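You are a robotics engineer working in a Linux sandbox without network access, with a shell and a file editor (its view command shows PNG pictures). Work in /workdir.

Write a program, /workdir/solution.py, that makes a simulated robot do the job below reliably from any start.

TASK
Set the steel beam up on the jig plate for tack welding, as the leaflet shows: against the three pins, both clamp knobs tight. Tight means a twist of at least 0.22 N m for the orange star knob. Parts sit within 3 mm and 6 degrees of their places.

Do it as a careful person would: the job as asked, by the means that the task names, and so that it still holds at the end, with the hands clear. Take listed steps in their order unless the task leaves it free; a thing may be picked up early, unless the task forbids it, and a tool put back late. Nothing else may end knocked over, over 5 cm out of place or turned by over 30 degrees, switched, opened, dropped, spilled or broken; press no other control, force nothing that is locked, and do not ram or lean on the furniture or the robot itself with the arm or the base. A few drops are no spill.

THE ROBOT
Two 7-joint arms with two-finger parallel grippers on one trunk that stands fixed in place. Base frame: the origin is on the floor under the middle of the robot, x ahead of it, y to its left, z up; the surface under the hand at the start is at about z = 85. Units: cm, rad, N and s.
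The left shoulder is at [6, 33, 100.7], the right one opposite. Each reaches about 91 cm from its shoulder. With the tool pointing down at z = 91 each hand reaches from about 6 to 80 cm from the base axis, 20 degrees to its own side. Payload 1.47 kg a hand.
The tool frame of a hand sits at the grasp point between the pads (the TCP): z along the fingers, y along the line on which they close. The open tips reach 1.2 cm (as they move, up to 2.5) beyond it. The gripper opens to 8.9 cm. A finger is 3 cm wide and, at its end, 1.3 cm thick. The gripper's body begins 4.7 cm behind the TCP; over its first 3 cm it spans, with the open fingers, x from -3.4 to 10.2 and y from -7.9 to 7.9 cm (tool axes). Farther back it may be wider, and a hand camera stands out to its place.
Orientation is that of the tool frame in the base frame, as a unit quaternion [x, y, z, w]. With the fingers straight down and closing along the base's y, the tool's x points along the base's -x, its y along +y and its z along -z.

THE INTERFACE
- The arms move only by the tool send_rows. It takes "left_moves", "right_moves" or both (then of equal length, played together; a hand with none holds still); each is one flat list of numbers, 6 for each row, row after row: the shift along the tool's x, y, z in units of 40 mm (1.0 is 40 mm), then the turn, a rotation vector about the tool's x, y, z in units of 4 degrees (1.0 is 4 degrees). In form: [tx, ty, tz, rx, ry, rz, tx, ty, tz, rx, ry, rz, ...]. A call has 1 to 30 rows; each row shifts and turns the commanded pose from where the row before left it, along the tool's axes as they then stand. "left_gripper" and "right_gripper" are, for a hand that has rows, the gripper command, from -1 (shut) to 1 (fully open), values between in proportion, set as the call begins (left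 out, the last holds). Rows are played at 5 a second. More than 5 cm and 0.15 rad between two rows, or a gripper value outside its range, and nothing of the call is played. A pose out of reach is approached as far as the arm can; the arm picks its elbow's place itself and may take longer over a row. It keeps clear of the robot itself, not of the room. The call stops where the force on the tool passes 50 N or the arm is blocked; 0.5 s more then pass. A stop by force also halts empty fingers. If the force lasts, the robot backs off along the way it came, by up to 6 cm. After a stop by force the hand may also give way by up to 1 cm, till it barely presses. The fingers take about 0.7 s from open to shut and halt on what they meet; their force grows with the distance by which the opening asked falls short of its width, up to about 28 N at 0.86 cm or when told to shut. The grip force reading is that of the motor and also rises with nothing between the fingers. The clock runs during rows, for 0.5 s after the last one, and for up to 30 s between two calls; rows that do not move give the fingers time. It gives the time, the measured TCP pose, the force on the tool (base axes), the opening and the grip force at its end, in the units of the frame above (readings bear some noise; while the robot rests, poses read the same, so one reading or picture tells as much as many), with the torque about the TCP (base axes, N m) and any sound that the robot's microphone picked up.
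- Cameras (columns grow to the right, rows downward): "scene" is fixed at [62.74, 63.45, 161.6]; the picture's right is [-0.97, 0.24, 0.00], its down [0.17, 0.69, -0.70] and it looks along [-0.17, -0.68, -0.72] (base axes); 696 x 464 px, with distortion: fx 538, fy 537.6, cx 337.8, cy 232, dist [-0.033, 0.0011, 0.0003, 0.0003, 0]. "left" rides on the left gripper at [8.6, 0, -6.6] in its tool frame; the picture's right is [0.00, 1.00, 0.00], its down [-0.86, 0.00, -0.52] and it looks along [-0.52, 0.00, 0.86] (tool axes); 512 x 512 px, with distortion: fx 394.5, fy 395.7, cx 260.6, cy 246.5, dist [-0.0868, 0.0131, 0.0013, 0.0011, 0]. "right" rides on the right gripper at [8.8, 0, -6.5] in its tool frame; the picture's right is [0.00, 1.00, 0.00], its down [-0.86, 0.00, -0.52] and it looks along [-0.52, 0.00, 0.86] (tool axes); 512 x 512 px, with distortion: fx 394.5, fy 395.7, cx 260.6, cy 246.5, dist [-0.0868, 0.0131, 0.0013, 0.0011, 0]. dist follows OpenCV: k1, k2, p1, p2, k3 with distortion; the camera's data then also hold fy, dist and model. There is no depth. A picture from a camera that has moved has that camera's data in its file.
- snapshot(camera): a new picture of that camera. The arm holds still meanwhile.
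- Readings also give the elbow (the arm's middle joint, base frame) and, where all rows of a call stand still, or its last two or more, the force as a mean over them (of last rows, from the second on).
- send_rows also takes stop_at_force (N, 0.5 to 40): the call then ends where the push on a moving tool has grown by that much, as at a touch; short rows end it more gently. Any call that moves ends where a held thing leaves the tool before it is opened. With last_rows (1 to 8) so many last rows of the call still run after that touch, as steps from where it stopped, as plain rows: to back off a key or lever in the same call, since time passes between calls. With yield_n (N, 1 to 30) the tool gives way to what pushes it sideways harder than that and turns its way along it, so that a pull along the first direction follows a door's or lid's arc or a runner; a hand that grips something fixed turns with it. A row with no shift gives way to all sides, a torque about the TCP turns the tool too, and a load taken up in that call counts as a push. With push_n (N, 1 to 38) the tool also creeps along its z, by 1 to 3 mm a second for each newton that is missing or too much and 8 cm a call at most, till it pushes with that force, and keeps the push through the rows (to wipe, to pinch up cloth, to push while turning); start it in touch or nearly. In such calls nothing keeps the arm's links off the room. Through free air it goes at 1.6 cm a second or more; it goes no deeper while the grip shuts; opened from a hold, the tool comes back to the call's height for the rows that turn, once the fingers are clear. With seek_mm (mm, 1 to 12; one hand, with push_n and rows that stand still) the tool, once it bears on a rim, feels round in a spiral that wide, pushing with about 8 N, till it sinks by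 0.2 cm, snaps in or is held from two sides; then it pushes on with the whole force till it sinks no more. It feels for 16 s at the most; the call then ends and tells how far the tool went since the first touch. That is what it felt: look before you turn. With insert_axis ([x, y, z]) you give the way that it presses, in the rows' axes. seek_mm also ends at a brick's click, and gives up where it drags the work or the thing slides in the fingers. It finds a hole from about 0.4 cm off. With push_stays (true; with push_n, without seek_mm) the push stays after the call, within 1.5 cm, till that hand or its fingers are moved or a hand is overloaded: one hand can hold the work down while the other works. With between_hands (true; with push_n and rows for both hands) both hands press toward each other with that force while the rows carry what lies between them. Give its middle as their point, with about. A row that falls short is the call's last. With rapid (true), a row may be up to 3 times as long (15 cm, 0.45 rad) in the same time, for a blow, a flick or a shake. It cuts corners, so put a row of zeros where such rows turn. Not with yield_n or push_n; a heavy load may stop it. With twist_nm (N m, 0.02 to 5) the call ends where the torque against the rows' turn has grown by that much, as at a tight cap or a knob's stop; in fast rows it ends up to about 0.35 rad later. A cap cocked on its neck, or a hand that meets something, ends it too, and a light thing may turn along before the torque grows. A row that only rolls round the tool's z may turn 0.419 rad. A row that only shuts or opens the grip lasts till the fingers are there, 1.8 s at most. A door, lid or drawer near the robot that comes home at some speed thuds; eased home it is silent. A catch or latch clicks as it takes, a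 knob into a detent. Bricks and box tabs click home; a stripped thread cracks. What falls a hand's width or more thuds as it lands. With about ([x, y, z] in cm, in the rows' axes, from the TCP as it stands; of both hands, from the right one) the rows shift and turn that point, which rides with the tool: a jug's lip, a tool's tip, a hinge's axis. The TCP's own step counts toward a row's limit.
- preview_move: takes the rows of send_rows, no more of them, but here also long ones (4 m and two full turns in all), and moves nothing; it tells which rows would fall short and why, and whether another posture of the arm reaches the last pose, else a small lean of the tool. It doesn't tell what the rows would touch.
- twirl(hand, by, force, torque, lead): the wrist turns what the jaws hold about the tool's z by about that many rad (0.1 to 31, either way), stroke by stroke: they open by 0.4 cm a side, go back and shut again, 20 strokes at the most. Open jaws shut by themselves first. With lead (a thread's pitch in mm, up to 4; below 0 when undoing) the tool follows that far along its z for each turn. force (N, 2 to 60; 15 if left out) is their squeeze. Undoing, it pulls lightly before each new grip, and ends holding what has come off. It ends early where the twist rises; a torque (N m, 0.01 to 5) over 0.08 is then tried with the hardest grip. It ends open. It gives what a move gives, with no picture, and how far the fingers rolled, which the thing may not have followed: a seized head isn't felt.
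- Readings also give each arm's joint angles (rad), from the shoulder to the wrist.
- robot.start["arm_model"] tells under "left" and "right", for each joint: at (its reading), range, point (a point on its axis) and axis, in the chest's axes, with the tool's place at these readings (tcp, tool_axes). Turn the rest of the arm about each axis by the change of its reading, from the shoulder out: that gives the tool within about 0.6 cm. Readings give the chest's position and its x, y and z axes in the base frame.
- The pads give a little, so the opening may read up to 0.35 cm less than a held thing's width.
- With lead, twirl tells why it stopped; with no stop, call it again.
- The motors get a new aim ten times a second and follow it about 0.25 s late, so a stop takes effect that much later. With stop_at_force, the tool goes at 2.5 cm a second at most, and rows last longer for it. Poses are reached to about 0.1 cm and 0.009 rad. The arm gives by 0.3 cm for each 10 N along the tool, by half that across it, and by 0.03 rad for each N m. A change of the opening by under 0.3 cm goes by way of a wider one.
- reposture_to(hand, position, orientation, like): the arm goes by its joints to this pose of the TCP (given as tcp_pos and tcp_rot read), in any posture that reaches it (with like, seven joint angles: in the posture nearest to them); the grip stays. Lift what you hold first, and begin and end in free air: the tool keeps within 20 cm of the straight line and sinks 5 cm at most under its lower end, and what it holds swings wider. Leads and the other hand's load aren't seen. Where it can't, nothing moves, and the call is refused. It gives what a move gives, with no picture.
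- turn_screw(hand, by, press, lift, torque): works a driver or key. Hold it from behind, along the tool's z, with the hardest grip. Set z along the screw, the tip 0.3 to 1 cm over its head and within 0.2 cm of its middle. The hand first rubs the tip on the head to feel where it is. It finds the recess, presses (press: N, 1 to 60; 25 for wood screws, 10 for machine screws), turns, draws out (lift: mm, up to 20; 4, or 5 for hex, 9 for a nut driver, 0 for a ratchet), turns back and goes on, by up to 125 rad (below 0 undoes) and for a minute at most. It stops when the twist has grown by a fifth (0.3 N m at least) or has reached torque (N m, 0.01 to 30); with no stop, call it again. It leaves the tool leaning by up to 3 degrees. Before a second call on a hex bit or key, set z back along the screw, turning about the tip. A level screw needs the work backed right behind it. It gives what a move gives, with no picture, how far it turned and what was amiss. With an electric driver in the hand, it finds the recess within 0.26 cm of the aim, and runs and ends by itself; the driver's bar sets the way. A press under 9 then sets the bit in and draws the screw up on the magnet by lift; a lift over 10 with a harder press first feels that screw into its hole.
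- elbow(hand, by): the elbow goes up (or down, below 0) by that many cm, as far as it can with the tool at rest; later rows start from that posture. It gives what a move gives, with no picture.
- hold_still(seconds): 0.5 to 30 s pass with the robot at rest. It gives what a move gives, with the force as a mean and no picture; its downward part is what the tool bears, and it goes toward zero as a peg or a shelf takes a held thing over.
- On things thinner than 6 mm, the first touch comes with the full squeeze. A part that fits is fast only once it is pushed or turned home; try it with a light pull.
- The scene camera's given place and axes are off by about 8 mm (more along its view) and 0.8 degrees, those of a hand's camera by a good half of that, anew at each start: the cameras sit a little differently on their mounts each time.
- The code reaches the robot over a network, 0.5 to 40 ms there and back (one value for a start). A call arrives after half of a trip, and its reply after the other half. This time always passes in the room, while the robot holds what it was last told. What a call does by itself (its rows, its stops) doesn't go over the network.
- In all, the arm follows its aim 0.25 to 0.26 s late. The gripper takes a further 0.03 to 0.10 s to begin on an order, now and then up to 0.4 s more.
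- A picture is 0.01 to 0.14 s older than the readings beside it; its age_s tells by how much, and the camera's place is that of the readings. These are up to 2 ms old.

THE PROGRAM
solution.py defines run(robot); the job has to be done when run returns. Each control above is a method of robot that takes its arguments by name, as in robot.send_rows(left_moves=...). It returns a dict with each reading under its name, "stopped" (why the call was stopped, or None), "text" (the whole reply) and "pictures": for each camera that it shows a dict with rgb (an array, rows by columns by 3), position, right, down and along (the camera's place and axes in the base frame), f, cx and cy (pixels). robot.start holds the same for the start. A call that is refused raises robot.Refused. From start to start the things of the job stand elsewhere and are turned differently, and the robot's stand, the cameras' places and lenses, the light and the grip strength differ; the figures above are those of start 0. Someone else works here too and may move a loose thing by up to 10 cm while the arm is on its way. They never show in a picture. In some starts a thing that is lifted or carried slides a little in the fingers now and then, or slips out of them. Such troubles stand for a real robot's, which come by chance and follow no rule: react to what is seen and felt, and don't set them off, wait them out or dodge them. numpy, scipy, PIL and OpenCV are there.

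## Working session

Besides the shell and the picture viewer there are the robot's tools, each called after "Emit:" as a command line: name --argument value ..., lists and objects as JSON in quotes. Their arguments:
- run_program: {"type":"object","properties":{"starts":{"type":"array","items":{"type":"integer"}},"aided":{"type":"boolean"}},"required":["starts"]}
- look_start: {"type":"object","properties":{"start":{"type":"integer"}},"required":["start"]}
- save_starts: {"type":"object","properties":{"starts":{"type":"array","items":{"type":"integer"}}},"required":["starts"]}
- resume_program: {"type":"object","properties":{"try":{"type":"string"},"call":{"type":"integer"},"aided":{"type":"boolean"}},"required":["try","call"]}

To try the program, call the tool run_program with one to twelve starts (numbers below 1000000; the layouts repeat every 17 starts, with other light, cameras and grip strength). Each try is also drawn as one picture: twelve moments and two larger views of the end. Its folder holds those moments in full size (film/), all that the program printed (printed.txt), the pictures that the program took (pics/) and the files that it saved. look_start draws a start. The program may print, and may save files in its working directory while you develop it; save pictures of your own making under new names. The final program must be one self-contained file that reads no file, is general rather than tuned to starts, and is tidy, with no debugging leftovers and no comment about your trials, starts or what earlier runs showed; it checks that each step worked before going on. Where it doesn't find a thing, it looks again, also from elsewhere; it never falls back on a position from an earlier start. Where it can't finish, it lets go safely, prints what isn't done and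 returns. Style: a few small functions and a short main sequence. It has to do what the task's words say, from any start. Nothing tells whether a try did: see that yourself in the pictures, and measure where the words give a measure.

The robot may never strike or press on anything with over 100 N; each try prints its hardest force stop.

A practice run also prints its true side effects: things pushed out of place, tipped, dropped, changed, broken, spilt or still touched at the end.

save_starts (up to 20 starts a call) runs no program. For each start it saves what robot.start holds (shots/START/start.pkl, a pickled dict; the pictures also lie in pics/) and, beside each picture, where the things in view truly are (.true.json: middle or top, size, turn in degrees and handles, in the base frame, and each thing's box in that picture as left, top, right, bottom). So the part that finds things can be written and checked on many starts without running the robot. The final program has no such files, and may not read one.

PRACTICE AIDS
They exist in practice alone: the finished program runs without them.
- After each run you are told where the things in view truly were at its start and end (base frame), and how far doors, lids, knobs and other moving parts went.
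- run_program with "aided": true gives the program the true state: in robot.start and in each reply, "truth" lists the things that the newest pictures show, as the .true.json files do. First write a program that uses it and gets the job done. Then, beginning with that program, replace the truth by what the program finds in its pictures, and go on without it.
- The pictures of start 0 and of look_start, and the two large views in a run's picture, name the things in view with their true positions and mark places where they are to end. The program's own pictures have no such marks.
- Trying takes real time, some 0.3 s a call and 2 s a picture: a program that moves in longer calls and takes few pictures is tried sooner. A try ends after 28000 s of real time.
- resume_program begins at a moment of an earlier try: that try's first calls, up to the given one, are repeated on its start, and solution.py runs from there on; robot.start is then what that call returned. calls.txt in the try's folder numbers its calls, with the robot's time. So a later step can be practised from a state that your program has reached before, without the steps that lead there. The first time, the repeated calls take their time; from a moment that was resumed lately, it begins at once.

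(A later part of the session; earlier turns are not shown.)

```bash
cd /workdir/dev; cat src/e_*.py
```

```text
# ---------------------------------------------------------------- what stands where on the bench

HOLDERS = {
    PIN: [shift(x, -11.5) for x in (-13, -7.4, -1.8)],
    POST: [shift(x, -6) for x in (-13, -7.4)],
    WIDE: [shift(-6, 10.5, 0.9)],
    WEB: [shift(-6, 3.7, -1)],
    NARROW: [shift(-6, -1.2, 0.9)],
    GUSSET: [shift(x, 10, -1.6) for x in (7.5, 12.5)],
    STRAP: [shift(x, -0.5, 1.4) for x in (7.5, 12.5)],
    KNOB: [shift(x, -11.2) for x in (5.4, 12.2)],
}
BENCH_HEIGHT = 85
SURE = 0.47


class Bench:
    """The two arms and all that they know of the things before them."""

    def __init__(self, robot):
        self.robot = robot
        self.arms = self.left, self.right = Arm(robot, "left"), Arm(robot, "right")
        self.plate = self.board = None
        self.parts, self.scenery = [], []
        self.dice, self.failures = np.random.default_rng(0), 0

    @property
    def things(self):
        return [t for t in (self.plate, self.board, *self.parts) if t]

    def fitted(self, *shapes):
        return [p for p in self.parts if p.fitted and p.shape in shapes]

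    def loose(self):
        return [p for p in self.parts if not p.fitted]

    def missing(self):
        return [s for s, holders in HOLDERS.items() if sum(p.shape is s for p in self.parts) < len(holders)]

    def relief(self, spared=None, more=()):
        return Relief(t for t in (*self.things, *self.scenery, *more) if t is not spared)

    def score(self, things, views):
        return agreement(things, views, self.things)

    def cross(self, arm, goal, opening=None):
        """Moves the hand toward a pose, over the things in the way."""
        relief = self.relief(arm.load, [other.hand for other in self.arms if other is not arm])
        cloud = np.vstack([arm.hand.shape.cloud, hand_shape(round(opening or arm.opening, 1)).cloud]
                          + ([carry(inv(arm.hold.tool), arm.load.shape.cloud)] if arm.load else []))
        step = 2.0 if arm.load else 4.0
        poses = [arm.pose] + arm.way(arm.pose, goal, step)
        for _ in range(2):
            lift = np.array([relief.depths(carry(p, cloud), 1.2).max() + 1.2 for p in poses]).clip(0)
            apart = abs(np.subtract.outer(*[np.arange(len(poses))] * 2))
            lift = (lift - 0.6 * step * (apart - 1).clip(0)).max(1)
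            poses = [arm.within_reach(raised(p, z)) for p, z in zip(poses, lift)]
        goal = arm.within_reach(goal)
        ends = [arm.way(a, b, step) if norm(a - b) > 0.3 else [b] for a, b in ((arm.pose, poses[0]), (poses[-1], goal))]
        note('travel', len(poses), max(p[2, 3] for p in poses))  #dbg
        if arm.play([arm.within_reach(p) for p in ends[0] + poses[1:] + ends[1]], opening):
            raise Trouble(f"the {arm.side} hand met something on its way")

    def travel(self, arm, goal, opening=None):
        """Takes the hand to a pose, by way of a better posture if the shoulder winds toward its end."""
        self.cross(arm, goal, opening)
        if abs(arm.joints[0]) > 2.2:
            near = arm.shoulder + 47 * unit((goal[:3, 3] - arm.shoulder) * [1, 1, 0]) + 13 * UP
            self.cross(arm, arm.join(np.r_[near, 0, 0, arm.easy_roll]))
            arm.face_forward()
            self.cross(arm, goal)
        if norm((arm.pose - arm.within_reach(goal))[:3, 3]) > 1.5:
            raise Trouble(f"the {arm.side} hand did not get where it was going")

    def park(self, arm):
        """Draws a hand back, high over its own side of the bench."""
        self.travel(arm, arm.join(np.r_[arm.shoulder + [20, 14 * arm.outward, 14], 0, 0, arm.easy_roll]))

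    def views_of(self, target, distance, rolls=None):
        """Pictures of a point from the left hand, one for each roll, the nearest roll first."""
        arm, views = self.left, []
        for roll in sorted(rolls or [arm.easy_roll], reverse=bool(arm.easy_roll > 180)):
            tool = arm.viewpoint(target, distance, roll)
            lift = self.relief().depths(carry(tool, hand_shape(8.9).cloud), 1.2).max() + 1.5
            self.travel(arm, raised(tool, max(lift, 0)), 8.9)
            views.append(arm.look())
        return views


def sighting(bench, shape, view, centre, half):
    """The likeliest pose of the plate or the board in a square of the bench, with its score."""
    known = [bench.plate] if shape is BOARD else []
    field = EdgeField([view], centre, half, [centre[2]], max(0.25, half / 160), known, Relief(known))
    return field.search(shape)[0]


def sightings(bench, shape, level):
    """Where a big thing seems to be in the first pictures, the likeliest first; then in new views."""
    ahead, pictures = np.array([60, 5, level]), bench.robot.start["pictures"].values()
    for _, pose in sorted((sighting(bench, shape, View(p), ahead, 56) for p in pictures), key=lambda found: -found[0]):
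        yield pose
    for x, y in ((60, 20), (50, -10), (55, 40)):
        yield sighting(bench, shape, bench.views_of(np.array([x, y, level]), 45)[0], ahead, 56)[1]


def find_big(bench, shape, level, distance):
    """Finds the plate or the board, and gives it with close views of it from three sides."""
    for pose in sightings(bench, shape, level):
        if not 25 < norm(pose[:2, 3] - bench.left.shoulder[:2]) < 85:
            continue
        first, *others = (80, 180, 280)[::1 if bench.left.roll(bench.left.pose) < 200 else -1]
        close = bench.views_of(pose[:3, 3], distance, [first])
        thing = Thing(shape, sighting(bench, shape, close[0], pose[:3, 3], 34)[1])
        align([thing], close, [], np.array([1, 1, 0.5, 0.02, 0.02, 0.1]), reaches=(6, 4, 3, 2))
        note('find_big', shape.name, thing.pose[:3, 3], heading(thing.pose), agreement([thing], close, []))  #dbg
        if agreement([thing], close, []) > SURE:
            thing.pose = shift(*thing.pose[:2, 3], level) @ turn(z=heading(thing.pose))
            return thing, close + bench.views_of(thing.pose[:3, 3], distance, others)
    raise Trouble(f"the {shape.name} is not to be seen")


def calibrate(bench, views):
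    """Fits the plate's place and the way the camera sits on the hand to views of the plate's rings."""
    for capture in (24, 8, 0):
        align([bench.plate], views, bench.things, RESTING, mount_spread=MOUNT, capture=capture)
    note('calibrate', bench.plate.pose[:3, 3], heading(bench.plate.pose), views[0].mount[:3, 3], 100 * rotvec(views[0].mount), [bench.score([bench.plate], [v]) for v in views])  #dbg
    if min(bench.score([bench.plate], [view]) for view in views) < 0.6:
        raise Trouble("the views of the jig plate do not agree")


def feel_plate(bench):
    """Touches the plate's face, to know its height."""
    arm = bench.left
    spots = carry(bench.plate.pose, [(0, -5, 0), (0, 0, 0), (0, 5, 0), (-7.5, 5, 0), (7.5, 5, 0)])
    spot = min(spots, key=lambda p: norm(p - arm.shoulder))
    tool = arm.within_reach(arm.join(np.r_[spot + 5 * UP, 0, 0, arm.easy_roll]))
    bench.travel(arm, raised(tool, 3), 0)
    arm.go(raised(tool, -0.5), 2)
    touched = arm.slide(-4 * UP, 0.25, stop_at_force=3)
    height = arm.hand.corners[:, 2].min()
    note('feel', height, arm.force, arm.split(arm.pose))  #dbg
    arm.slide(5 * UP)
    if not touched or abs(height - bench.plate.pose[2, 3]) > 1.5:
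        raise Trouble("the jig plate is not to be felt")
    bench.plate.pose[2, 3] = height


def line_beside(board, field, distances, span):
    """The nearest long straight edge on the bench that runs along the board, as its y in the board's frame."""
    layer = field.along(np.rint(3 * board[:3, 0]).astype(int).tolist())[0].astype(np.float32)
    places = carry(board, grid(span, distances, [0]))[:, :2].reshape(len(span), -1, 2)
    score = sample(layer, (places - field.corner[:2]) / field.cell).mean(0)
    note('line', distances[score.argmax()], score.max(), distances[np.argmax(score > 0.6 * score.max())])  #dbg
    return distances[np.argmax(score > 0.6 * score.max())] if score.max() > 12 else distances[0]


def find_scenery(bench, views):
    """The bench top up to its near edge, and the leaflet, which leans back behind the board."""
    board = raised(bench.board.pose, -BOARD_THICKNESS)
    if board[:2, 1] @ board[:2, 3] < 0:
        board = board @ turn(z=180)
    field = EdgeField(views, (bench.board.centre + bench.plate.centre) / 2, 45, [board[2, 3]], 0.2)
    beside = np.linspace(0, carry(inv(board), bench.plate.centre)[0], 60)
    near = line_beside(board, field, -np.arange(17, 35, 0.1), beside)
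    far = line_beside(board, field, np.arange(16, 30, 0.1), beside)
    top = grid((-70, 70), (near, 60), (-4, 0))
    leaflet = np.vstack([rectangle((-50, 50), (far + 0.4 * z, far + 20), z) for z in (0, 28)])
    bench.scenery = [Thing(slab_shape("bench top", top), board), Thing(slab_shape("leaflet", leaflet), board)]


def in_holders(bench, board, views):
    """The parts that seem to sit in the holders of a board at this pose, with their scores."""
    found, others = [], [bench.plate, Thing(BOARD, board)]
    for shape, holder in ((shape, holder) for shape in bench.missing() for holder in HOLDERS[shape]):
        part = Thing(shape, board @ holder)
        align([part], views, others, RESTING)
        found.append((agreement([part], views, others), part))
    return found


def adopt_from_holders(bench, views):
    for score, part in in_holders(bench, bench.board.pose, views):
        if score > SURE and part.shape in bench.missing() and all(gap(part, p) > -0.15 for p in bench.parts):
            note('found', part.shape.name, carry(inv(bench.board.pose), part.pose[:3, 3]), heading(inv(bench.board.pose) @ part.pose), score)  #dbg
            bench.parts.append(part)


def likeliest(bench, shape, views, centre, half):
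    """The pose, lying or standing, in which a part fits the unexplained edges round a point best; with its score."""
    relief, cell = bench.relief(), 0.3 if shape.radius < 4 else 0.4
    level = bench.board.pose[2, 3] - BOARD_THICKNESS
    field = EdgeField(views, centre, half + shape.radius, level + np.arange(0.1, 11, cell), cell, bench.things, relief)
    found = [(0.0, None)]
    for _, pose in field.search(shape, all_tilts(shape), 30):
        part = Thing(shape, pose)
        align([part], views, bench.things, LOOSE, reaches=(6, 4, 3, 2, 2))
        depths = relief.depths(part.cloud)
        if depths.max() > -1.2 and np.mean(depths < 0.3) > 0.6:
            found.append((bench.score([part], views), part))
    return max(found, key=lambda f: f[0])


def settle(bench, part):
    """Takes the small errors of a fit out: of a part that stands upright, or that lies on something."""
    pose = part.pose
    if not part.shape.folds:
        pose = pose @ turn(z=np.degrees(np.arctan2(pose[2, 1], pose[2, 0])))
    if np.radians(angle(pose[:3, 2], UP)) * part.shape.radius < 0.18:
        pose = about(part.centre, turn(*np.degrees(np.cross(pose[:3, 2], UP)))) @ pose
    sunk = bench.relief(part).depths(carry(pose, part.shape.cloud)).max()
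    part.pose = raised(pose, sunk) if abs(sunk) < 0.2 else pose


def examine(bench, part):
    """Looks at a loose part from two sides and fits its pose; tells whether it is there."""
    views = bench.views_of(part.centre, 17 + part.shape.radius, (110, 250))
    for capture in (12, 0):
        align([part], views, bench.things, LOOSE, capture=capture)
    score = bench.score([part], views)
    settle(bench, part)
    note('examine', part.shape.name, part.centre, 'tilt', angle(part.pose[:3, 2], UP), score)  #dbg
    show(views[-1], bench.things)  #dbg
    return score > 0.54


def adopt_from_anywhere(bench, views, centre, half):
    for shape in bench.missing():
        while shape in bench.missing():
            score, part = likeliest(bench, shape, views, centre, half)
            note('likeliest', shape.name, score, part and part.centre)  #dbg
            if score < SURE:
                break
            bench.parts.append(part)
            if not examine(bench, part):
                bench.parts.remove(part)
                break


def search_bench(bench, near):
    """Looks for the missing parts round a point, and then square by square in front of the leaflet."""
    top = bench.scenery[0].pose
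    first = carry(top, carry(inv(top), near).clip((-38, -14, 1), (12, 14, 1)))
    for centre in [first] + sorted(carry(top, grid((-38, -16, 6), (-9, 9), [1])), key=lambda c: norm(c - near)):
        if bench.missing():
            adopt_from_anywhere(bench, bench.views_of(centre, 30, (60, 140, 220, 300)), centre, 16)
    if bench.missing():
        raise Trouble("not to be seen: " + ", ".join(shape.name for shape in bench.missing()))


def survey(bench):
    """Finds the plate, the board and the parts."""
    bench.plate, bench.board, bench.parts, bench.left.mount[:] = None, None, [], np.eye(4)
    bench.park(bench.right)
    bench.plate, of_plate = find_big(bench, PLATE, BENCH_HEIGHT + PLATE_THICKNESS, 27)
    calibrate(bench, of_plate)
    feel_plate(bench)
    of_plate += bench.views_of(bench.plate.pose[:3, 3], 42)
    calibrate(bench, of_plate)
    bench.board, of_board = find_big(bench, BOARD, bench.plate.pose[2, 3] - PLATE_THICKNESS + BOARD_THICKNESS, 37)
    align([bench.board], of_board, [], RESTING, capture=6)
    bench.board.pose = max(bench.board.pose @ BOARD.symmetries,
                           key=lambda pose: sum(score for score, _ in in_holders(bench, pose, of_board)))
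    find_scenery(bench, of_plate + of_board)
    adopt_from_holders(bench, of_board)
    adopt_from_anywhere(bench, of_board, bench.board.centre, 20)
    search_bench(bench, carry(bench.scenery[1].pose, (-24, 8, 0)))


def follow(bench, group, views, spread, capture):
    """Fits the place of things that go together to some views, unless that fits badly; tells whether it fits."""
    before = [thing.pose for thing in group]
    align(group, views, bench.things, spread, capture=capture)
    score = bench.score(group, views)
    note('follow', group[0].shape.name, group[0].pose[:3, 3] - before[0][:3, 3], heading(inv(before[0]) @ group[0].pose), score)  #dbg
    if score < SURE:
        for thing, pose in zip(group, before):
            thing.pose = pose
    return score >= SURE


def relocate(bench, base, riders, distance):
    """Finds the plate or the board anew, with the parts on it, and gives the views of it."""
    start, offsets = base.pose, [inv(base.pose) @ rider.pose for rider in riders]
    for farther in (0, 12):
        views = bench.views_of(start[:3, 3], distance + farther, (110, 250))
        field = EdgeField(views, start[:3, 3], 34, [start[2, 3]], 0.25)
        for _, pose in [(1, start)] + field.search(base.shape, count=6):
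            base.pose = min(pose @ BOARD.symmetries, key=lambda p: angle(p[:3, 0], start[:3, 0]))
            align([base], views, [], RESTING, reaches=(6, 4, 3, 2, 2))
            for rider, offset in zip(riders, offsets):
                rider.pose = base.pose @ offset
            note('relocate', base.shape.name, base.pose[:3, 3], heading(base.pose), bench.score([base], views))  #dbg
            if bench.score([base], views) > 0.6:
                return views
    for thing, offset in zip([base, *riders], [np.eye(4), *offsets]):
        thing.pose = start @ offset
    raise Trouble(f"the {base.shape.name} is not to be seen")


def relocate_jig(bench):
    views = relocate(bench, bench.plate, bench.fitted(*HOLDERS), 27)
    if bench.fitted(WIDE):
        follow(bench, bench.fitted(WIDE, WEB, GUSSET), views, RESTING, 24)


def relocate_board(bench):
    """Finds the board anew, forgets the parts that have gone from it, and looks into its empty holders."""
    riders = [p for p in bench.loose() if abs(carry(inv(bench.board.pose), p.centre)[:2]).max() < 16]
    views = relocate(bench, bench.board, riders, 37)
    for part in riders:
        if not follow(bench, [part], views, RESTING, 0):
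            bench.parts.remove(part)
    adopt_from_holders(bench, views)
```

```bash
cd /workdir/dev; cat src/f_*.py src/g_*.py
```

```text
# ---------------------------------------------------------------- how to get a part into the hand

PLAY = 1.2  # how much wider than a part the fingers open


@dataclass
class Hold:
    """The width between the pads and the pose of the tool in the part's frame."""
    width: float
    tool: np.ndarray
    cost: float = 0.0
    final: bool = False  # whether the part can be set into the jig like this


@dataclass
class Handling:
    """How a kind of part is held, laid down and set in."""
    width: float
    yaws: tuple
    pinches: list  # from above, each as a cost, a point between the pads and the fingertips' least height
    pitches: tuple
    others: list  # from any side, each as a width, the axis along which the fingers close and a point
    rests: list  # the tilts in which it lies still
    entry: float  # how far above its seat it first meets something
    over: float = 0.0  # from how far above its seat it must come straight down
    short: float = 0.0  # how far above its seat the fingers must let go
    sways: tuple = (0,)  # how far it can lean in its holder


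def pinches_along(axis, width, xs=(0,), ys=(0,), zs=(0,)):
    return [(width, axis, point) for point in grid(xs, ys, zs)]


PITCHES = (0, 7, 14, 20, 26, 32, -7, -14, -20)
UPRIGHT = np.eye(4)
HANDLING = {
    PIN: Handling(2.46, (0,), [(0, 0, 0, 1.8, 0.6)], PITCHES,
                  pinches_along("y", 2.46, zs=[1.5]) + pinches_along("z", 4.4, ys=(-0.5, 0.5), zs=[0.8]),
                  [UPRIGHT, turn(y=90)], entry=1.4),
    POST: Handling(2.3, (0,), [(0, 0, 0, 1.2, 0.3), (1, 0, 0, 1.4, 0.9)], PITCHES,
                   pinches_along("y", 2.3, zs=[1.0]) + pinches_along("z", 4.15, ys=(-0.5, 0.5), zs=[0.68]),
                   [UPRIGHT, turn(y=90)], entry=1.4),
    WIDE: Handling(5.6, (0,), [(abs(x), x, 0, 0.3, 0.06) for x in (0, -1.5, 1.5)], (0,),
                   pinches_along("y", 5.6, (-3, 0, 3), zs=[0.3]) + pinches_along("z", 0.6, (-3, 0, 3), [1.5], [0.3]),
                   [UPRIGHT], entry=0.3),
    WEB: Handling(0.6, (0,), [(abs(x), x, 0, 3.5, 1.8) for x in (0, -1.5, 1.5)], (0, 14, -14),
                  pinches_along("z", 5.45, (-2.85, 2.85), zs=[2.22]) + pinches_along("z", 4.95, zs=[2.47])
                  + pinches_along("y", 0.6, (-3, 0, 3), zs=(1.2, 3.3)),
                  [turn(x=90), turn(x=-90)], entry=0.5, sways=(0, 5, -5, 9, -9, 12, -12)),
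    GUSSET: Handling(0.6, (90,), [(0, 0, 0, 3.9, 3.3)], PITCHES,
                     pinches_along("y", 5.4, zs=[0.5]) + pinches_along("z", 4.4, zs=[2.2])
                     + pinches_along("x", 0.6, zs=[3.3]) + pinches_along("x", 0.6, ys=(-1.4, 1.4), zs=[1.2]),
                     [turn(y=90), turn(y=-90)], entry=2.3, over=5.8, short=1.35),
    STRAP: Handling(2.16, (90, -90), [(0, 0, -0.9, 0.5, -0.5), (1, 0, -0.9, 0.5, 0.1), (1.5, 0, 0.6, 0.5, -0.5)], PITCHES,
                    pinches_along("x", 2.16, ys=(-4.8, -0.9), zs=[0.5]) + pinches_along("z", 1.0, ys=(-4.8, -0.9), zs=[0.5]),
                    [turn(x=8.3), turn(x=180), turn(y=90), turn(y=-90)], entry=1.6),
    KNOB: Handling(3.35, (0,), [(0, 0, 0, 2.0, 0.7)], (0, 4, -4, 7, -7),
                   pinches_along("y", 3.35, zs=[1.9]) + pinches_along("x", 3.45, zs=[1.9]),
                   [UPRIGHT, turn(x=53)], entry=0.7),
    NARROW: Handling(2.78, (0,), [(abs(x), x, 0, 0.3, -0.5) for x in (0, -1.5, 1.5)] + [(1, 0, 0, 0.3, 0.06)], (0, 7, -7),
                     pinches_along("y", 2.78, (-4, 0, 4), zs=[0.3]) + pinches_along("z", 0.6, (-4, 0, 4), zs=[0.3]),
                     [UPRIGHT], entry=0.5),
}


@functools.cache
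def holds_for(shape):
    """All the ways in which the hand can hold a kind of part."""
    handling, holds = HANDLING[shape], []
    for (cost, *point, low), yaw, pitch in itertools.product(handling.pinches, handling.yaws, handling.pitches):
        a = np.radians(pitch)
        depth = (point[2] - low - 1.55 * abs(np.sin(a))) / np.cos(a) - tip_depth(handling.width)
        holds.append(Hold(handling.width, shift(*point) @ turn(z=yaw) @ DOWN @ turn(y=pitch) @ shift(z=depth), cost, True))
    closing = {"x": turn(z=90), "y": UPRIGHT, "z": turn(x=90)}
    for (width, axis, point), pitch, side, (cost, past) in itertools.product(
            handling.others, range(0, 360, 10), (0, 180), ((1, 0.9), (1.5, 0.24), (3, -0.12))):
        tool = shift(*point) @ closing[axis] @ turn(y=pitch) @ turn(z=side) @ shift(z=past - tip_depth(width))
        repeated = not shape.folds and axis == "z" and pitch
        if not repeated and depth_outside(carry(inv(tool), shape.cloud), open_hand(width).solids).min() > 0.3:
            holds.append(Hold(width, tool, cost + 0.2 * norm(point - shape.centre), shape in (PIN, POST) and axis == "y"))
    return holds


@functools.cache
def open_hand(width):
    """The hand, opened for a part of some width, and as far forward as its fingers come when they shut."""
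    return Thing(hand_shape(width + PLAY), shift(z=tip_depth(width) - tip_depth(width + PLAY)))


def stances(arm, relief, shape, pose, holds, rise):
    """What it costs an arm to hold a part at a pose and to lift it, for each way round and each hold."""
    tools = pose @ shape.symmetries[:, None] @ np.array([hold.tool for hold in holds])
    lean, roll = np.degrees(np.arccos(-tools[..., 2, 2].clip(-1, 1))), arm.roll(tools)
    spare = np.minimum(arm.spare_reach(tools), arm.spare_reach(raised(tools, rise)))
    costs = (lean / 20 + 4 * abs(tools[..., 2, 1]) + 0.5 * (2 - spare).clip(0) + (abs(roll - 180) - 130).clip(0) / 30
             + abs(roll - arm.roll(arm.pose)) / 400 + [hold.cost for hold in holds])
    costs[(lean > 65) | (abs(tools[..., 2, 1]) > 0.6) | (spare < 0.4) | (abs(roll - 180) > 169 - lean / 2)] = np.inf
    widths = np.array([hold.width for hold in holds])
    for width in set(widths):
        hand = open_hand(width)
        for points, margin, penalty in ((hand.corners, 0, np.inf), (hand.cloud, 0, np.inf), (hand.cloud, 0.6, 1.5)):
            tried = (costs < np.inf) & (widths == width)
            costs[tried] += np.where(relief.depths(carry(tools[tried], points), margin).max(1) > 0, penalty, 0)
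    return costs


def best_way_round(arm, relief, shape, pose, hold, rise):
    """The pose, turned as the shape's symmetry allows, at which the arm has the hold best; with its cost."""
    costs = stances(arm, relief, shape, pose, [hold], rise)[:, 0]
    return costs.min(), pose @ shape.symmetries[costs.argmin()]


def free_spots(bench, relief, shape, rests, count):
    """Poses in which a part can lie on the board with room round it; a small part keeps off the holders' holes."""
    board, spots = bench.board.pose, []
    holes = Relief(Thing(s, board @ holder) for s in (PIN, POST, WEB, GUSSET) for holder in HOLDERS[s] if shape.radius < 4)
    for _ in range(100 * count):
        pose = shift(*bench.dice.uniform(-14, 14, 2)) @ turn(z=15 * bench.dice.integers(24)) @ rests[len(spots) % len(rests)]
        corners = carry(pose, shape.corners)
        pose = board @ raised(pose, -corners[:, 2].min())
        if (abs(corners[:, :2]) < (17, 15.5) - 2 * np.sign(8 - shape.radius).clip(0)).all():
            cloud = carry(pose, shape.cloud)
            if max(relief.depths(cloud, 0.8).max(), holes.depths(cloud).max()) < 0.05:
                spots.append(pose)
        if len(spots) == count:
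            break
    return spots


@dataclass
class Handover:
    """The left hand's hold, and the poses of the part at which it can take it from the right, the best first."""
    hold: Hold
    poses: np.ndarray


@functools.cache
def poses_in_the_air():
    poses = np.tile(np.eye(4), (4000, 1, 1))
    poses[:, :3, :3] = Rotation.random(len(poses), 0).as_matrix()
    return poses


def meetings(bench, shape, holds):
    """Poses of a part over the board at which the two hands can have these holds on it, with the least cost."""
    poses = shift(*carry(bench.board.pose, (-2, -4, 19))) @ poses_in_the_air() @ shift(*-shape.centre)
    costs = 0
    for arm, hold in zip(bench.arms, holds):
        tools = poses @ hold.tool
        awry = np.degrees(np.arccos(tools[:, :3, 2] @ unit(np.array([0.3, -0.6 * arm.outward, -0.75]))))
        swing = abs(arm.roll(tools) - 180)
        costs = costs + (awry / 40) ** 2 + (swing / 120) ** 2 + 100 * ((awry > 65) | (swing > 130) | (arm.spare_reach(tools) < 2))
    order = np.argsort(costs)[:6]
    return costs[order[0]], poses[order]


def best_handover(bench, shape, giving, takings):
    """The cheapest handover from a hold of the right hand to one of some holds of the left, with its cost."""
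    best, giver = (np.inf, None), open_hand(giving.width)
    for (cost, hold), symmetry in itertools.product(takings, shape.symmetries):
        taking, taker = Hold(hold.width, symmetry @ hold.tool), open_hand(hold.width)
        if cost < best[0] and angle(taking.tool[:3, 2], giving.tool[:3, 2]) > 60:
            room = gap(Thing(giver.shape, giving.tool @ giver.pose), Thing(taker.shape, taking.tool @ taker.pose))
            if room > 0.4:
                effort, poses = meetings(bench, shape, (taking, giving))
                if effort < 100:
                    best = min(best, (cost + effort + 2 * max(0, 1.2 - room), Handover(taking, poses)), key=lambda b: b[0])
    return best


def plan_move(bench, part, seat):
    """The first move on the cheapest way to a hold of the left hand in which a part can be set on its seat.

    Gives the arm, its hold, the part's pose as it is taken, and what follows: nothing, a handover, or a spot to lay it on.
    """
    shape, handling, holds, relief = part.shape, HANDLING[part.shape], holds_for(part.shape), bench.relief(part)
    doubt = bench.failures * bench.dice.random((2, len(holds)))

    def table(poses, rise):
        return np.array([[stances(a, relief, shape, p, holds, rise).min(0) for a in bench.arms] for p in poses]) + doubt

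    sways = handling.sways if part.pose[2, 2] > 0.999 else (0,)
    starts = [part.pose @ about((0, 0, 0.2), turn(x=sway)) for sway in sways]
    now = table(starts, 1.7) + np.abs(sways)[:, None, None] / 6
    onward = table([raised(seat, handling.short)], handling.entry - handling.short + 0.3)[0]
    onward[1] = onward[0, [not hold.final for hold in holds]] = np.inf
    then = np.full(onward.shape, None)
    if (now + onward).min() == np.inf:
        spots = free_spots(bench, relief, shape, handling.rests, 100)
        there = table(spots, 1) if spots else now[:1] + np.inf
        if shape.folds in (1, 2):
            takings = sorted(((c + 6, h) for c, h in zip(onward[0], holds) if c < np.inf), key=lambda t: t[0])[:10]
            for i in np.flatnonzero(np.minimum(now.min(0), there.min(0))[1] < 7):
                onward[1, i], then[1, i] = best_handover(bench, shape, holds[i], takings)
        for _ in range(3):
            via = there + (there + onward).min((1, 2), keepdims=True) + 3
            for i, j in np.argwhere(via.min(0) < onward):
                onward[i, j], then[i, j] = via[:, i, j].min(), spots[via[:, i, j].argmin()]
    start, i, j = np.unravel_index((now + onward).argmin(), now.shape)
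    if (now + onward).min() == np.inf:
        raise Trouble(f"there is no way to get hold of the {shape.name}")
    taken = best_way_round(bench.arms[i], relief, shape, starts[start], holds[j], 1.7)[1]
    note('plan', shape.name, bench.arms[i].side, (now + onward).min(), 'width', holds[j].width, 'final' * holds[j].final, bench.arms[i].split(taken @ holds[j].tool), type(then[i, j]).__name__)  #dbg
    return bench.arms[i], holds[j], taken, then[i, j]
# ---------------------------------------------------------------- taking, passing on and laying down

IN_HAND = np.array([0.3, 0.03, 0.3, 0.003, 0.05, 0.005])


def clear_of(part, tool, width, height):
    """The pose, drawn upward along the pads till the fingertips are that high above a part."""
    way = unit(UP - tool[2, 1] * tool[:3, 1])
    tips = carry(tool, open_hand(width).corners)[:, 2].min()
    return moved(tool, way * (part.corners[:, 2].max() + height - tips) / way[2])


def close_on(arm, part, hold, tool):
    """Moves the open fingers over a part and shuts them."""
    touched = arm.go(tool, 0.6, stop_at_force=8)
    if touched and norm((arm.pose - tool)[:3, 3]) > 0.4:
        raise Trouble(f"the fingers met something beside the {part.shape.name}")
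    for _ in range(2):
        if not touched and norm((arm.pose - tool)[:3, 3]) > 0.12:
            arm.play([tool])
    off = inv(tool) @ arm.pose
    arm.set_opening(0)
    note('gripped', off[:3, 3], arm.opening, arm.force, bool(touched))  #dbg
    if abs(arm.opening - hold.width) > 0.4:
        raise Trouble(f"the fingers did not close on the {part.shape.name}")
    arm.load, arm.hold = part, Hold(hold.width, hold.tool @ shift(off[0, 3], 0, off[2, 3]))


def grasp(bench, arm, part, hold, taken):
    """Grips a part; the left hand takes a last look at it first."""
    tool = inv(part.pose) @ taken @ hold.tool
    bench.travel(arm, clear_of(part, part.pose @ tool, hold.width, 3), hold.width + PLAY)
    if arm is bench.left:
        view, before = arm.look(), part.centre
        found = follow(bench, [part], [view], RESTING * 0.1, 0) or follow(bench, [part], [view], RESTING, 20)
        note('take', part.shape.name, part.centre - before, bench.score([part], [view]))  #dbg
        show(view, bench.things)  #dbg
        if not found:
            raise Trouble(f"the {part.shape.name} is not where it was")
        if norm(part.centre - before) > 0.2:
            arm.go(clear_of(part, part.pose @ tool, hold.width, 1.5), 2)
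    close_on(arm, part, hold, part.pose @ tool)


def take(bench, arm, part, hold, taken):
    """Grips a part and draws it out of its holder, or up from where it lies."""
    grasp(bench, arm, part, hold, taken)
    if arm.slide(2 * (taken[:3, 2] if taken[2, 2] > 0.95 else UP), 0.5, stop_at_force=25):
        raise Trouble(f"the {part.shape.name} does not come free")


def let_go(arm):
    """Opens the fingers and lifts them off the part."""
    part, arm.load = arm.load, None
    arm.set_opening(arm.hold.width + PLAY)
    arm.go(clear_of(part, arm.pose, arm.hold.width, 1.5), 1.5)


def check_load(bench, arm, view):
    """Measures how the part sits in the fingers, in case it has slid."""
    part, pads = arm.load, arm.pose @ shift(z=1.5)
    others = [t for t in bench.things if t is not part]

    def fitted(x=0, z=0, pitch=0):
        seen = Thing(part.shape, pads @ shift(x, 0, z) @ turn(y=pitch) @ inv(pads) @ part.pose)
        align([seen], [view], others, IN_HAND, frame=pads, capture=6)
        return agreement([seen], [view], others) - 0.1 * bool(x or z or pitch), seen

    score, seen = fitted()
    if score < 0.55:
        score, seen = max((fitted(*slip) for slip in grid((-0.5, 0, 0.5), (0, 0.5, 1), (-16, -8, 0, 8, 16))), key=lambda f: f[0])
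    change = norm(view.project(seen.corners) - view.project(part.corners), axis=1)[view.shows(part.corners)].mean()
    note('load', (inv(arm.pose) @ (seen.pose - part.pose))[:3, 3], np.degrees(rotvec(inv(arm.pose) @ seen.pose @ arm.hold.tool)), 'px', change, bench.score([part], [view]), score)  #dbg
    show(view, bench.things)  #dbg
    if change > 4 and score > 0.35:
        part.pose, arm.hold = seen.pose, Hold(arm.hold.width, inv(seen.pose) @ arm.pose)


def lower(arm, pose, beyond=0.5):
    """Lowers the load till it bears on something; tells how far above a pose that is."""
    stopped = arm.slide((pose[2, 3] - arm.load.pose[2, 3] - beyond) * UP, 0.2, stop_at_force=7)
    note('lower', arm.load.pose[:3, 3] - pose[:3, 3], arm.force, bool(stopped))  #dbg
    return arm.load.pose[2, 3] - pose[2, 3]


def lay_down(bench, arm, spot):
    """Lays the load on a spot, gently."""
    part = arm.load
    spot = best_way_round(arm, bench.relief(part), part.shape, spot, arm.hold, 1)[1]
    note('lay down', carry(inv(bench.board.pose), spot[:3, 3]), arm.split(spot @ arm.hold.tool))  #dbg
    bench.travel(arm, raised(spot, 2) @ arm.hold.tool)
    if arm is bench.left:
        check_load(bench, arm, arm.look())
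    arm.go(raised(spot, 1) @ arm.hold.tool, 1)
    lower(arm, spot, 1.0)
    let_go(arm)
    part.pose = shift(*(part.pose - spot)[:2, 3]) @ spot


def put_away(bench, arm):
    """Lays the load anywhere on the board, as flat as the hold allows."""
    shape, relief = arm.load.shape, bench.relief(arm.load)
    for rests in (HANDLING[shape].rests, [shift(*-arm.load.pose[:3, 3]) @ arm.load.pose]):
        spots = free_spots(bench, relief, shape, rests, 60)
        costs = [best_way_round(arm, relief, shape, spot, arm.hold, 1)[0] for spot in spots]
        if min(costs, default=np.inf) < np.inf:
            return lay_down(bench, arm, spots[np.argmin(costs)])
    arm.slide(-15 * UP, 0.5, stop_at_force=7)
    return let_go(arm)


def can_get_to(arm, goal):
    """Asks the robot whether the arm can make its way to a pose."""
    poses = arm.way(arm.pose, goal, 4)
    rows = rows_through(arm.pose, poses)
    reply = arm.robot.preview_move(**{arm.side + "_moves": np.ravel(rows[:30]).tolist()})
    note('preview', arm.side, len(rows), reply["text"][:300])  #dbg
    return True


def hand_over(bench, handover):
    """The right hand holds its load out over the board, and the left takes it."""
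    left, right = bench.arms
    part, hold = right.load, handover.hold
    bench.travel(right, handover.poses[0] @ right.hold.tool)
    note('handover', right.split(right.pose), left.split(part.pose @ hold.tool))  #dbg
    bench.travel(left, part.pose @ hold.tool @ shift(z=-9), hold.width + PLAY)
    show(left.look(), bench.things)  #dbg
    left.go(part.pose @ hold.tool @ shift(z=-5), 2)
    close_on(left, part, hold, part.pose @ hold.tool)
    right.load = None
    right.set_opening(right.hold.width + PLAY)
    right.go(right.pose @ shift(z=-12), 2)
    bench.park(right)


def fetch(bench, part, seat):
    """Gets a part into the left hand, held so that it can be set on its seat."""
    for _ in range(5):
        arm, hold, taken, then = plan_move(bench, part, seat)
        if arm is bench.right:
            bench.park(bench.left)
        take(bench, arm, part, hold, taken)
        if then is None:
            return
        if isinstance(then, Handover):
            return hand_over(bench, then)
        lay_down(bench, arm, then)
        if arm is bench.right:
            bench.park(arm)
        if not examine(bench, part):
            break
    raise Trouble(f"the {part.shape.name} does not lie as it should")
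```

```bash
cd /workdir/dev; cat src/h_*.py src/i_*.py; cat devtail.py build.py
```

```text
# ---------------------------------------------------------------- drawing the plate within reach

BEAM = shift(-10 + 1.23 + HALF_BEAM, 7.5 - 1.23 - 2.8)
NEEDED = ([[shift(*at, 7.1) @ DOWN] for at in STUDS] + [[BEAM @ shift(z=7.9) @ DOWN]]
          + [[BEAM @ shift(x, 0, 6.5) @ turn(x=a) @ shift(z=2.5) @ DOWN for a in (-26, 0, 26)] for x in (-NOTCH, NOTCH)])
HOOK = 2.4


def shortfall(arm, plates, wanted):
    """For poses of the plate, by how much the tool poses that the job needs lack some spare reach, in all."""
    return sum((wanted - np.max([arm.spare_reach(plates @ tool) for tool in tools], 0)).clip(0) for tools in NEEDED)


def pulled(plate, stud, pull):
    """Where the plate gets to when a stud is pulled along; friction spread over its face resists its turning."""
    for _ in range(3):
        at = carry(plate, (*stud, 0))
        lever = at - plate[:3, 3]
        spin = np.cross(lever, pull / 3)[2] / (10 ** 2 + lever @ lever)
        plate = moved(about(at, twist([0, 0, 0, 0, 0, spin])) @ plate, pull / 3)
    return plate


def plate_margins(bench, plates):
    """How much room the plate has beyond the needed toward each thing near it, and toward the bench's edge."""
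    rim = carry(shift(z=-0.5), edge_points([rectangle((-12.5, 12.5), (-10, 10), 0)], 1.5)[0])
    points = np.concatenate([carry(plate, rim) for plate in plates])
    top, leaflet = bench.scenery
    near = [t for t in (bench.board, leaflet, *bench.loose()) if t.corners[:, 2].min() < plates[0, 2, 3] - 1.6]
    margins = [depth_outside(points, t.solids).reshape(len(plates), -1).min(1) - 1.2 for t in near]
    inside = carry(inv(top.pose), plates[:, :3, 3])[:, 1] - top.shape.corners[:, 1].min()
    return np.array(margins + [inside - 4.6])


def plan_pull(bench):
    """The first of the few pulls on the studs that best bring the work within the left arm's reach."""
    arm = bench.left
    allowed = plate_margins(bench, bench.plate.pose[None]).clip(max=0)
    pulls = [(stud, length * way) for stud in STUDS for length in (1.5, 3, 5) for way in circle(1, 0, sides=18)]
    front, best = [(0.0, bench.plate.pose, None)], (4 * shortfall(arm, bench.plate.pose, 1.2), None)
    for _ in range(5):
        tries = [(cost + 0.5 + 0.1 * norm(pull), pulled(plate, stud, pull), first or (stud, pull))
                 for cost, plate, first in front for stud, pull in pulls
                 if max(norm((carry(plate, (*stud, 0)) + s * pull - arm.shoulder)[:2]) for s in (0, 1)) < 80]
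        plates = np.array([t[1] for t in tries])
        short = shortfall(arm, plates, 1.2)
        costs = np.array([t[0] for t in tries]) + 4 * short + 100 * (plate_margins(bench, plates) < allowed).any(0)
        order = np.argsort(costs)
        _, distinct = np.unique(plates[order][:, :2, [0, 3]].dot(np.diag([12, 1])).round(), axis=0, return_index=True)
        front = [tries[i] for i in order[np.sort(distinct)[:14]] if costs[i] < 100]
        if front and costs[order[0]] < best[0]:
            best = (costs[order[0]], front[0][2])
        if not front or not short[order[0]]:
            break
    return best[1]


def pull_stud(bench, stud, pull):
    """Puts the fingers over a stud and draws it along with one pad, making up for what the arm gives."""
    arm, way = bench.left, unit(pull)
    at = carry(bench.plate.pose, (*stud, STUD_TOP - 1))
    tools = [shift(*at) @ turn(z=np.degrees(np.arctan2(way[1], way[0])) + side) @ DOWN @ shift(z=1 - tip_depth(HOOK))
             for side in (90, -90)]
    tool = min(tools, key=lambda t: abs(arm.roll(t) - 180) + 0.2 * abs(arm.roll(t) - arm.roll(arm.pose)))
    for offset in (3 * UP, pull + 1.1 * way):
        tool = moved(arm.within_reach(moved(tool, offset), at + offset), -offset)
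    bench.travel(arm, raised(tool, 4), HOOK)
    if not arm.go(tool, 0.6, stop_at_force=8):
        start, sent = arm.pose, 0
        for _ in range(3):
            left_to_go = pull + 1.1 * way - (arm.pose - start)[:3, 3]
            if norm(left_to_go) < 0.4 or arm.slide(left_to_go, 0.5):
                break
            sent += left_to_go
        arm.slide((arm.pose - start)[:3, 3] - sent - 0.8 * way if norm(arm.force) > 15 else -0.8 * way, 0.6)
    arm.go(raised(arm.pose, 5), 2)


def draw_plate_near(bench):
    """Draws the plate toward the left arm till the arm can work on it with the tool upright."""
    for _ in range(12):
        note('short', shortfall(bench.left, bench.plate.pose, .75))  #dbg
        pull = shortfall(bench.left, bench.plate.pose, 0.75) and plan_pull(bench)
        if not pull:
            return
        note('pull', pull, 'expect', pulled(bench.plate.pose, *pull)[:3, 3], heading(pulled(bench.plate.pose, *pull)))  #dbg
        pull_stud(bench, *pull)
        relocate_jig(bench)
# ---------------------------------------------------------------- setting the parts in

STEPS = ([(PIN, PLATE, shift(*at)) for at in PIN_HOLES]
         + [(WIDE, PLATE, BEAM), (WEB, WIDE, shift(z=0.6))]
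         + [(GUSSET, WEB, shift(x)) for x in (-NOTCH, NOTCH)]
         + [(POST, PLATE, shift(*at)) for at in POST_HOLES]
         + [(STRAP, PLATE, shift(*at, 2.0)) for at in STUDS]
         + [(KNOB, PLATE, shift(*at, 3.0)) for at in STUDS]
         + [(NARROW, WEB, shift(z=4.5))])
OFF_THE_PINS = np.array([0.4, -0.4, 0])
TIGHT = 0.35


def follow_jig(bench, view):
    """Corrects the places of the plate and of the beam on it from a new view."""
    if not follow(bench, [bench.plate] + bench.fitted(PIN, POST, STRAP, KNOB), [view], RESTING * 0.1, 0):
        raise Trouble("the jig plate is not where it was")
    beam = bench.fitted(WIDE, WEB, GUSSET)
    if beam and not follow(bench, beam, [view], RESTING * 0.1, 0):
        follow(bench, beam, [view], RESTING, 40)


def line_up(arm, pose):
    """Comes down on a pose in short steps, each of which takes out what the arm's friction left over."""
    for height in (0.85, 0.55, 0.3, 0.2, 0.15):
        tool = arm.within_reach(raised(pose, height) @ arm.hold.tool)
        arm.play(arm.way(arm.pose, tool, 1.0) if arm.pose[2, 3] - tool[2, 3] > 1 else [tool])
        if height < 0.6 and norm((arm.load.pose - pose)[:2, 3]) < 0.06:
            break
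    note('lined up', arm.load.pose[:3, 3] - pose[:3, 3], np.degrees(rotvec(arm.load.pose @ inv(pose))))  #dbg


def bring(bench, support, place):
    """Carries the load over its place on a support, and lines it up just short of going in."""
    arm = bench.left
    handling = HANDLING[arm.load.shape]
    bench.travel(arm, raised(support.pose @ place, max(handling.entry + 1.3, handling.over)) @ arm.hold.tool)
    view = arm.look()
    follow_jig(bench, view)
    check_load(bench, arm, view)
    line_up(arm, raised(support.pose @ place, handling.entry))


def goes_in(arm, seat, on_beam):
    """Lowers the load into its seat, pushing and feeling round for the way in if need be."""
    short = HANDLING[arm.load.shape].short
    goal = raised(seat, short + 0.5 * bool(short))
    for seek in ({}, {"seek_mm": 2}) if on_beam else ({"seek_mm": 4},) * 2:
        if lower(arm, goal) < 0.2:
            return True
        arm.play([arm.pose] * (3 if seek else 8), push_n=10, insert_axis=(-arm.pose[2, :3]).tolist(), **seek)
        note('seek', seek, arm.load.pose[:3, 3] - seat[:3, 3], arm.force)  #dbg
    return lower(arm, goal) < 0.2


def insert(bench, support, place):
    arm = bench.left
    for _ in range(2):
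        bring(bench, support, place)
        if goes_in(arm, support.pose @ place, support is not bench.plate):
            return
        arm.go(raised(arm.pose, HANDLING[arm.load.shape].entry + 0.5), 0.5)
    raise Trouble(f"the {arm.load.shape.name} does not go in")


def slide_to_pins(bench):
    """Slides the beam, by the held part, against the two side pins and then against the end pin."""
    arm, plate = bench.left, bench.plate.pose
    arm.slide(0.1 * UP)
    for direction in ((0, 1, 0), (-1, 0, 0)):
        way = plate[:3, :3] @ direction
        left_to_go = ((plate @ BEAM)[:3, 3] - arm.load.pose[:3, 3]) @ way
        stopped = arm.slide(way * (max(left_to_go, 0) + 0.5), 0.1, stop_at_force=10)
        note('slide', (inv(plate) @ arm.load.pose)[:3, 3], arm.force, bool(stopped))  #dbg


def beam_is_home(bench):
    return mismatch(WIDE, bench.fitted(WIDE)[0].pose, bench.plate.pose @ BEAM) < 0.2


def push_beam_home(bench):
    """Takes the beam by its web, turns it square and slides it back against the pins."""
    arm, web, hold = bench.left, bench.fitted(WEB)[0], holds_for(WEB)[0]
    riders = [(part, inv(web.pose) @ part.pose) for part in bench.fitted(WIDE, GUSSET)]
    grasp(bench, arm, web, hold, best_way_round(arm, bench.relief(web), WEB, web.pose, hold, 0)[1])
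    square = min(bench.plate.pose @ shift(*OFF_THE_PINS) @ BEAM @ WEB.symmetries, key=lambda p: norm(p - web.pose))
    arm.go(raised(square, web.pose[2, 3] - square[2, 3]) @ arm.hold.tool, 0.3, stop_at_force=20)
    slide_to_pins(bench)
    let_go(arm)
    for part, offset in riders:
        part.pose = web.pose @ offset


def keep_beam_home(bench):
    """Sees to it that the beam still lies against the three pins, as long as it is not clamped."""
    for _ in range(3):
        if not bench.fitted(WEB) or bench.fitted(KNOB) or beam_is_home(bench):
            return
        relocate_jig(bench)
        note('beam off', (inv(bench.plate.pose @ BEAM) @ bench.fitted(WIDE)[0].pose)[:3, 3], heading(inv(bench.plate.pose) @ bench.fitted(WIDE)[0].pose))  #dbg
        if not beam_is_home(bench):
            push_beam_home(bench)
            relocate_jig(bench)
    raise Trouble("the beam does not lie against the pins")


def tighten(bench):
    """Runs the held knob down its stud till the wrist feels it tight."""
    arm = bench.left
    for _ in range(5):
        reply = arm.read(bench.robot.twirl(hand=arm.side, by=31, force=25, torque=TIGHT, lead=1.25))
        note('twirl', reply['text'][reply['text'].find('fingers rolled'):].replace('\n', ' | '), arm.pose[:3, 3])  #dbg
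        if "torque asked for" in (reply["stopped"] or ""):
            return
    let_go(arm)
    raise Trouble("the star knob does not get tight")


def sits(bench, part, seat, views):
    """Tells whether some views show a part on its seat, and notes it as fitted if so."""
    guesses = [seat @ turn(z=a) for a in range(0, 60, 5)] if part.shape is KNOB else [seat]
    seen = max((Thing(part.shape, guess) for guess in guesses), key=lambda guess: bench.score([guess], views))
    others = [t for t in bench.things if t is not part]
    align([seen], views, others, LOOSE * 0.2)
    off, score = inv(seat) @ seen.pose, agreement([seen], views, others)
    note('confirm', part.shape.name, off[:3, 3], np.degrees(rotvec(off)), score)  #dbg
    show(views[0], others + [seen])  #dbg
    part.fitted = score > 0.42 and norm(off[:3, 3]) < 0.3 and angle(off[:3, 2], UP) < 6
    if part.fitted:
        part.pose = seat @ turn(z=heading(off) * (part.shape in (KNOB, STRAP)))
    return part.fitted


def confirm(bench, part, support, place):
    """Checks that a part sits in its place: from where the hand is, and from two sides if that leaves doubt."""
    view = bench.left.look()
    follow_jig(bench, view)
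    if not sits(bench, part, support.pose @ place, [view]):
        views = bench.views_of(part.centre, 17 + part.shape.radius, (110, 250))
        if not sits(bench, part, support.pose @ place, views):
            raise Trouble(f"the {part.shape.name} does not sit in its place")


def set_in(bench, part, support, place):
    """Sets the held part into its place on a support."""
    arm, shape = bench.left, part.shape
    seat = best_way_round(arm, bench.relief(part), shape, raised(support.pose @ place, HANDLING[shape].short), arm.hold, 0.6)[1]
    place = inv(support.pose) @ raised(seat, -HANDLING[shape].short)
    if shape in (WIDE, KNOB):
        bring(bench, support, shift(*OFF_THE_PINS * (shape is WIDE)) @ place)
        lower(arm, support.pose @ place)
    else:
        insert(bench, support, place)
    if shape in (WIDE, WEB):
        slide_to_pins(bench)
    if shape is KNOB:
        tighten(bench)
    let_go(arm)
    confirm(bench, part, support, place)


def free_hands(bench):
    """Lays down what the hands hold, and opens them."""
    for arm in bench.arms:
        with contextlib.suppress(Trouble):
            if arm.load and not arm.load.fitted and arm.opening > 0.25:
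                put_away(bench, arm)
        arm.load = None
        arm.set_opening(min(arm.opening + PLAY, 8.9))


def recover(bench, part):
    """Frees the hands, and finds the jig, the board and the part that gave trouble anew."""
    free_hands(bench)
    if part in bench.loose():
        bench.parts.remove(part)
    bench.park(bench.right)
    relocate_jig(bench)
    relocate_board(bench)
    search_bench(bench, part.centre)


def fit(bench, shape, support_shape, place):
    """Does one step of the leaflet, trying again after trouble."""
    support = bench.plate if support_shape is PLATE else bench.fitted(support_shape)[0]
    for bench.failures in range(7):
        part = min((p for p in bench.loose() if p.shape is shape), key=lambda p: norm(p.centre - bench.plate.centre))
        try:
            keep_beam_home(bench)
            fetch(bench, part, support.pose @ place)
            return set_in(bench, part, support, place)
        except Trouble as trouble:
            print(f"Trying again: {trouble}.")
            recover(bench, part)
    raise Trouble(f"the {shape.name} could not be set in")


def prepare(bench):
    """Finds everything and brings the plate within reach, starting afresh after trouble."""
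    for _ in range(3):
        try:
            survey(bench)
            return draw_plate_near(bench)
        except Trouble as trouble:
            print(f"Looking again: {trouble}.")
    raise Trouble("the things for the job were not all found")


def run(robot):
    bench, to_do = Bench(robot), list(STEPS)
    try:
        prepare(bench)
        while to_do:
            fit(bench, *to_do[0])
            to_do.pop(0)
        print("The beam is set up against the pins and both knobs are tight.")
    except (Trouble, robot.Refused) as trouble:
        print(f"Stopped: {trouble}. Not set in:", ", ".join(shape.name for shape, _, _ in to_do))
    with contextlib.suppress(Trouble, robot.Refused):
        free_hands(bench)
        bench.park(bench.left)


# ================= development wrapper =================
import pickle, time, traceback, base64, zlib
np.set_printoptions(precision=2, suppress=True, linewidth=200)
LOG = []
class Spy:
    def __init__(s, robot):
        s._r = robot; s.start = robot.start; s.Refused = robot.Refused; s.calls = 0; s.t = 0
    def __getattr__(s, name):
        f = getattr(s._r, name)
        def g(**k):
            r = f(**k); s.calls += 1; s.t = r.get('time_s', s.t); s.last = r
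            side = 'right' if ('right_moves' in k or k.get('hand') == 'right' or k.get('camera') == 'right') else 'left'
            extra = [l for l in r['text'].split('\n') if not l.split(':')[0].startswith(('left_', 'right_', 'time_s', 'chest', 'left joints allow', 'right joints allow'))]
            if name == 'snapshot': LOG.append('      #%d snapshot %s age %s' % (s.calls, k['camera'], r['pictures'][k['camera']].get('age_s')))
            elif name != 'preview_move':
                LOG.append('      #%d t%.1f %s n%d %s p%s F%s T%s w%.2f J%s e%.0f %s' % (s.calls, s.t, name, len(k.get(side + '_moves', [])) // 6, {a: b for a, b in k.items() if 'moves' not in a and a != 'camera'}, r[side + '_tcp_pos'], r[side + '_force'], r[side + '_wrist_torque'], r[side + '_gripper_width'], np.round(r[side + '_joint angles'], 1).tolist(), r[side + '_elbow'][2], '' if name == 'snapshot' else ' | '.join(extra).replace('the force on the tool changed by as much as was asked; the commanded pose now lies on the row\'s line, as far along as the tool got', 'touch')))
            return r
        return g
SPY = None
def _fmt(x):
    if isinstance(x, (float, np.floating)): return '%.2f' % x
    if isinstance(x, (list, tuple)): return '(' + ' '.join(map(_fmt, x)) + ')'
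    return str(x)
def note(*a): LOG.append(' '.join(map(_fmt, a)))
def show(view, things):
    im = cv2.resize(np.clip(view.colour[..., ::-1], 0, 255).astype(np.uint8), None, fx=2, fy=2, interpolation=cv2.INTER_CUBIC)
    for t in things:
        for p in view.trace(t, things)[1]: cv2.circle(im, tuple(np.rint(((p + .5) * 2 - .5) * 16).astype(int)), 14, (0, 0, 255), -1, cv2.LINE_AA, 4)
    cv2.imwrite('o%03d.jpg' % SPY.calls, im)
    pickle.dump(dict(truth=SPY.last.get('truth'), tool=view.tool, mount=view.mount, things=[(t.shape.name, t.pose, t.fitted) for t in things]), open('o%03d.pkl' % SPY.calls, 'wb'))
SHAPES = {s.name: s for s in (PLATE, BOARD, *HOLDERS)}
def save_state(bench, step):
    pack = lambda t: t and (t.shape.name, t.pose, t.fitted, t.shape.corners)
    d = dict(step=step, calls=SPY.calls, mounts=[bench.left.mount, bench.right.mount], parts=[pack(t) for t in bench.parts], scenery=[pack(t) for t in bench.scenery], **{k: pack(getattr(bench, k)) for k in ('plate', 'board')})
    pickle.dump(d, open('state%02d.pkl' % step, 'wb'))
def load_state(bench, d):
    un = lambda t: t and Thing(SHAPES.get(t[0]) or slab_shape(t[0], t[3]), t[1], t[2])
    bench.left.mount[:], bench.right.mount[:] = d['mounts']; bench.parts = [un(t) for t in d['parts']]
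    for k in ('plate', 'board'): setattr(bench, k, un(d[k]))
    bench.scenery = [un(t) for t in d['scenery']]
_run, _fit, _survey, _print = run, fit, survey, print
def print(*a):
    note('PRINT', *a); _print(*a)
    if sum(l.startswith('PRINT') for l in LOG) > PATIENCE or a[0].startswith('Looking'): raise SystemExit
def fit(bench, *step):
    i = [k for k, s in enumerate(STEPS) if s[2] is step[2]][0]
    if STATE and i < STATE['step']: return
    note('=== step', i, step[0].name, 'call', SPY.calls, 't', SPY.t, 'cpu', time.process_time()); save_state(bench, i)
    if i >= STOP: raise SystemExit
    return _fit(bench, *step)
def survey(bench):
    if STATE: SPY.calls = STATE['calls']; load_state(bench, STATE)
    else: _survey(bench)
def run(robot):
    global SPY
    SPY = Spy(robot); t0 = time.time()
    if STATE: SPY.start = dict(STATE_START, **robot.start)
    try: _run(SPY)
    except SystemExit: pass
    except Exception: note(traceback.format_exc()); _print(traceback.format_exc()[-400:])
    note('end t', SPY.t, 'calls', SPY.calls, 'real', time.time() - t0, 'cpu', time.process_time()); _print(LOG[-1])
    open('log.txt', 'w').write('\n'.join(LOG) + '\n')
"""build.py final | build.py dev [stop=N] [resume=runs/NNN_startS:step]"""
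import sys,glob,os,pickle,base64,re
os.chdir(os.path.dirname(os.path.abspath(__file__)))
src='\n\n\n'.join(open(f).read().strip('\n') for f in sorted(glob.glob('src/*.py')))+'\n'
opt=dict(a.split('=') for a in sys.argv[2:])
if sys.argv[1]=='final':
    src=''.join(l for l in src.splitlines(True) if not l.rstrip().endswith('#dbg'))
else:
    src+=open('devtail.py').read()+'STOP = %s\nPATIENCE = %s\nSTATE = None\n'%(opt.get('stop',99),opt.get('patience',3))
    if 'resume' in opt:
        run,step=opt['resume'].split(':'); run=glob.glob('../runs/'+run+'*')[0]; raw=open(f'{run}/state{int(step):02d}.pkl','rb').read()
        st=pickle.load(open('../shots/0/start.pkl','rb')); st={k:st[k] for k in ('chest position','arm_model')}
        src+='STATE = pickle.loads(base64.b64decode(%r))\nSTATE_START = %r\n'%(base64.b64encode(raw),st); print(run,'call',pickle.loads(raw)['calls'])
    if 'extra' in opt: src+=open(opt['extra']).read()
compile(src,'solution.py','exec'); open('../solution.py','w').write(src); print(len(src.splitlines()),'lines')
```

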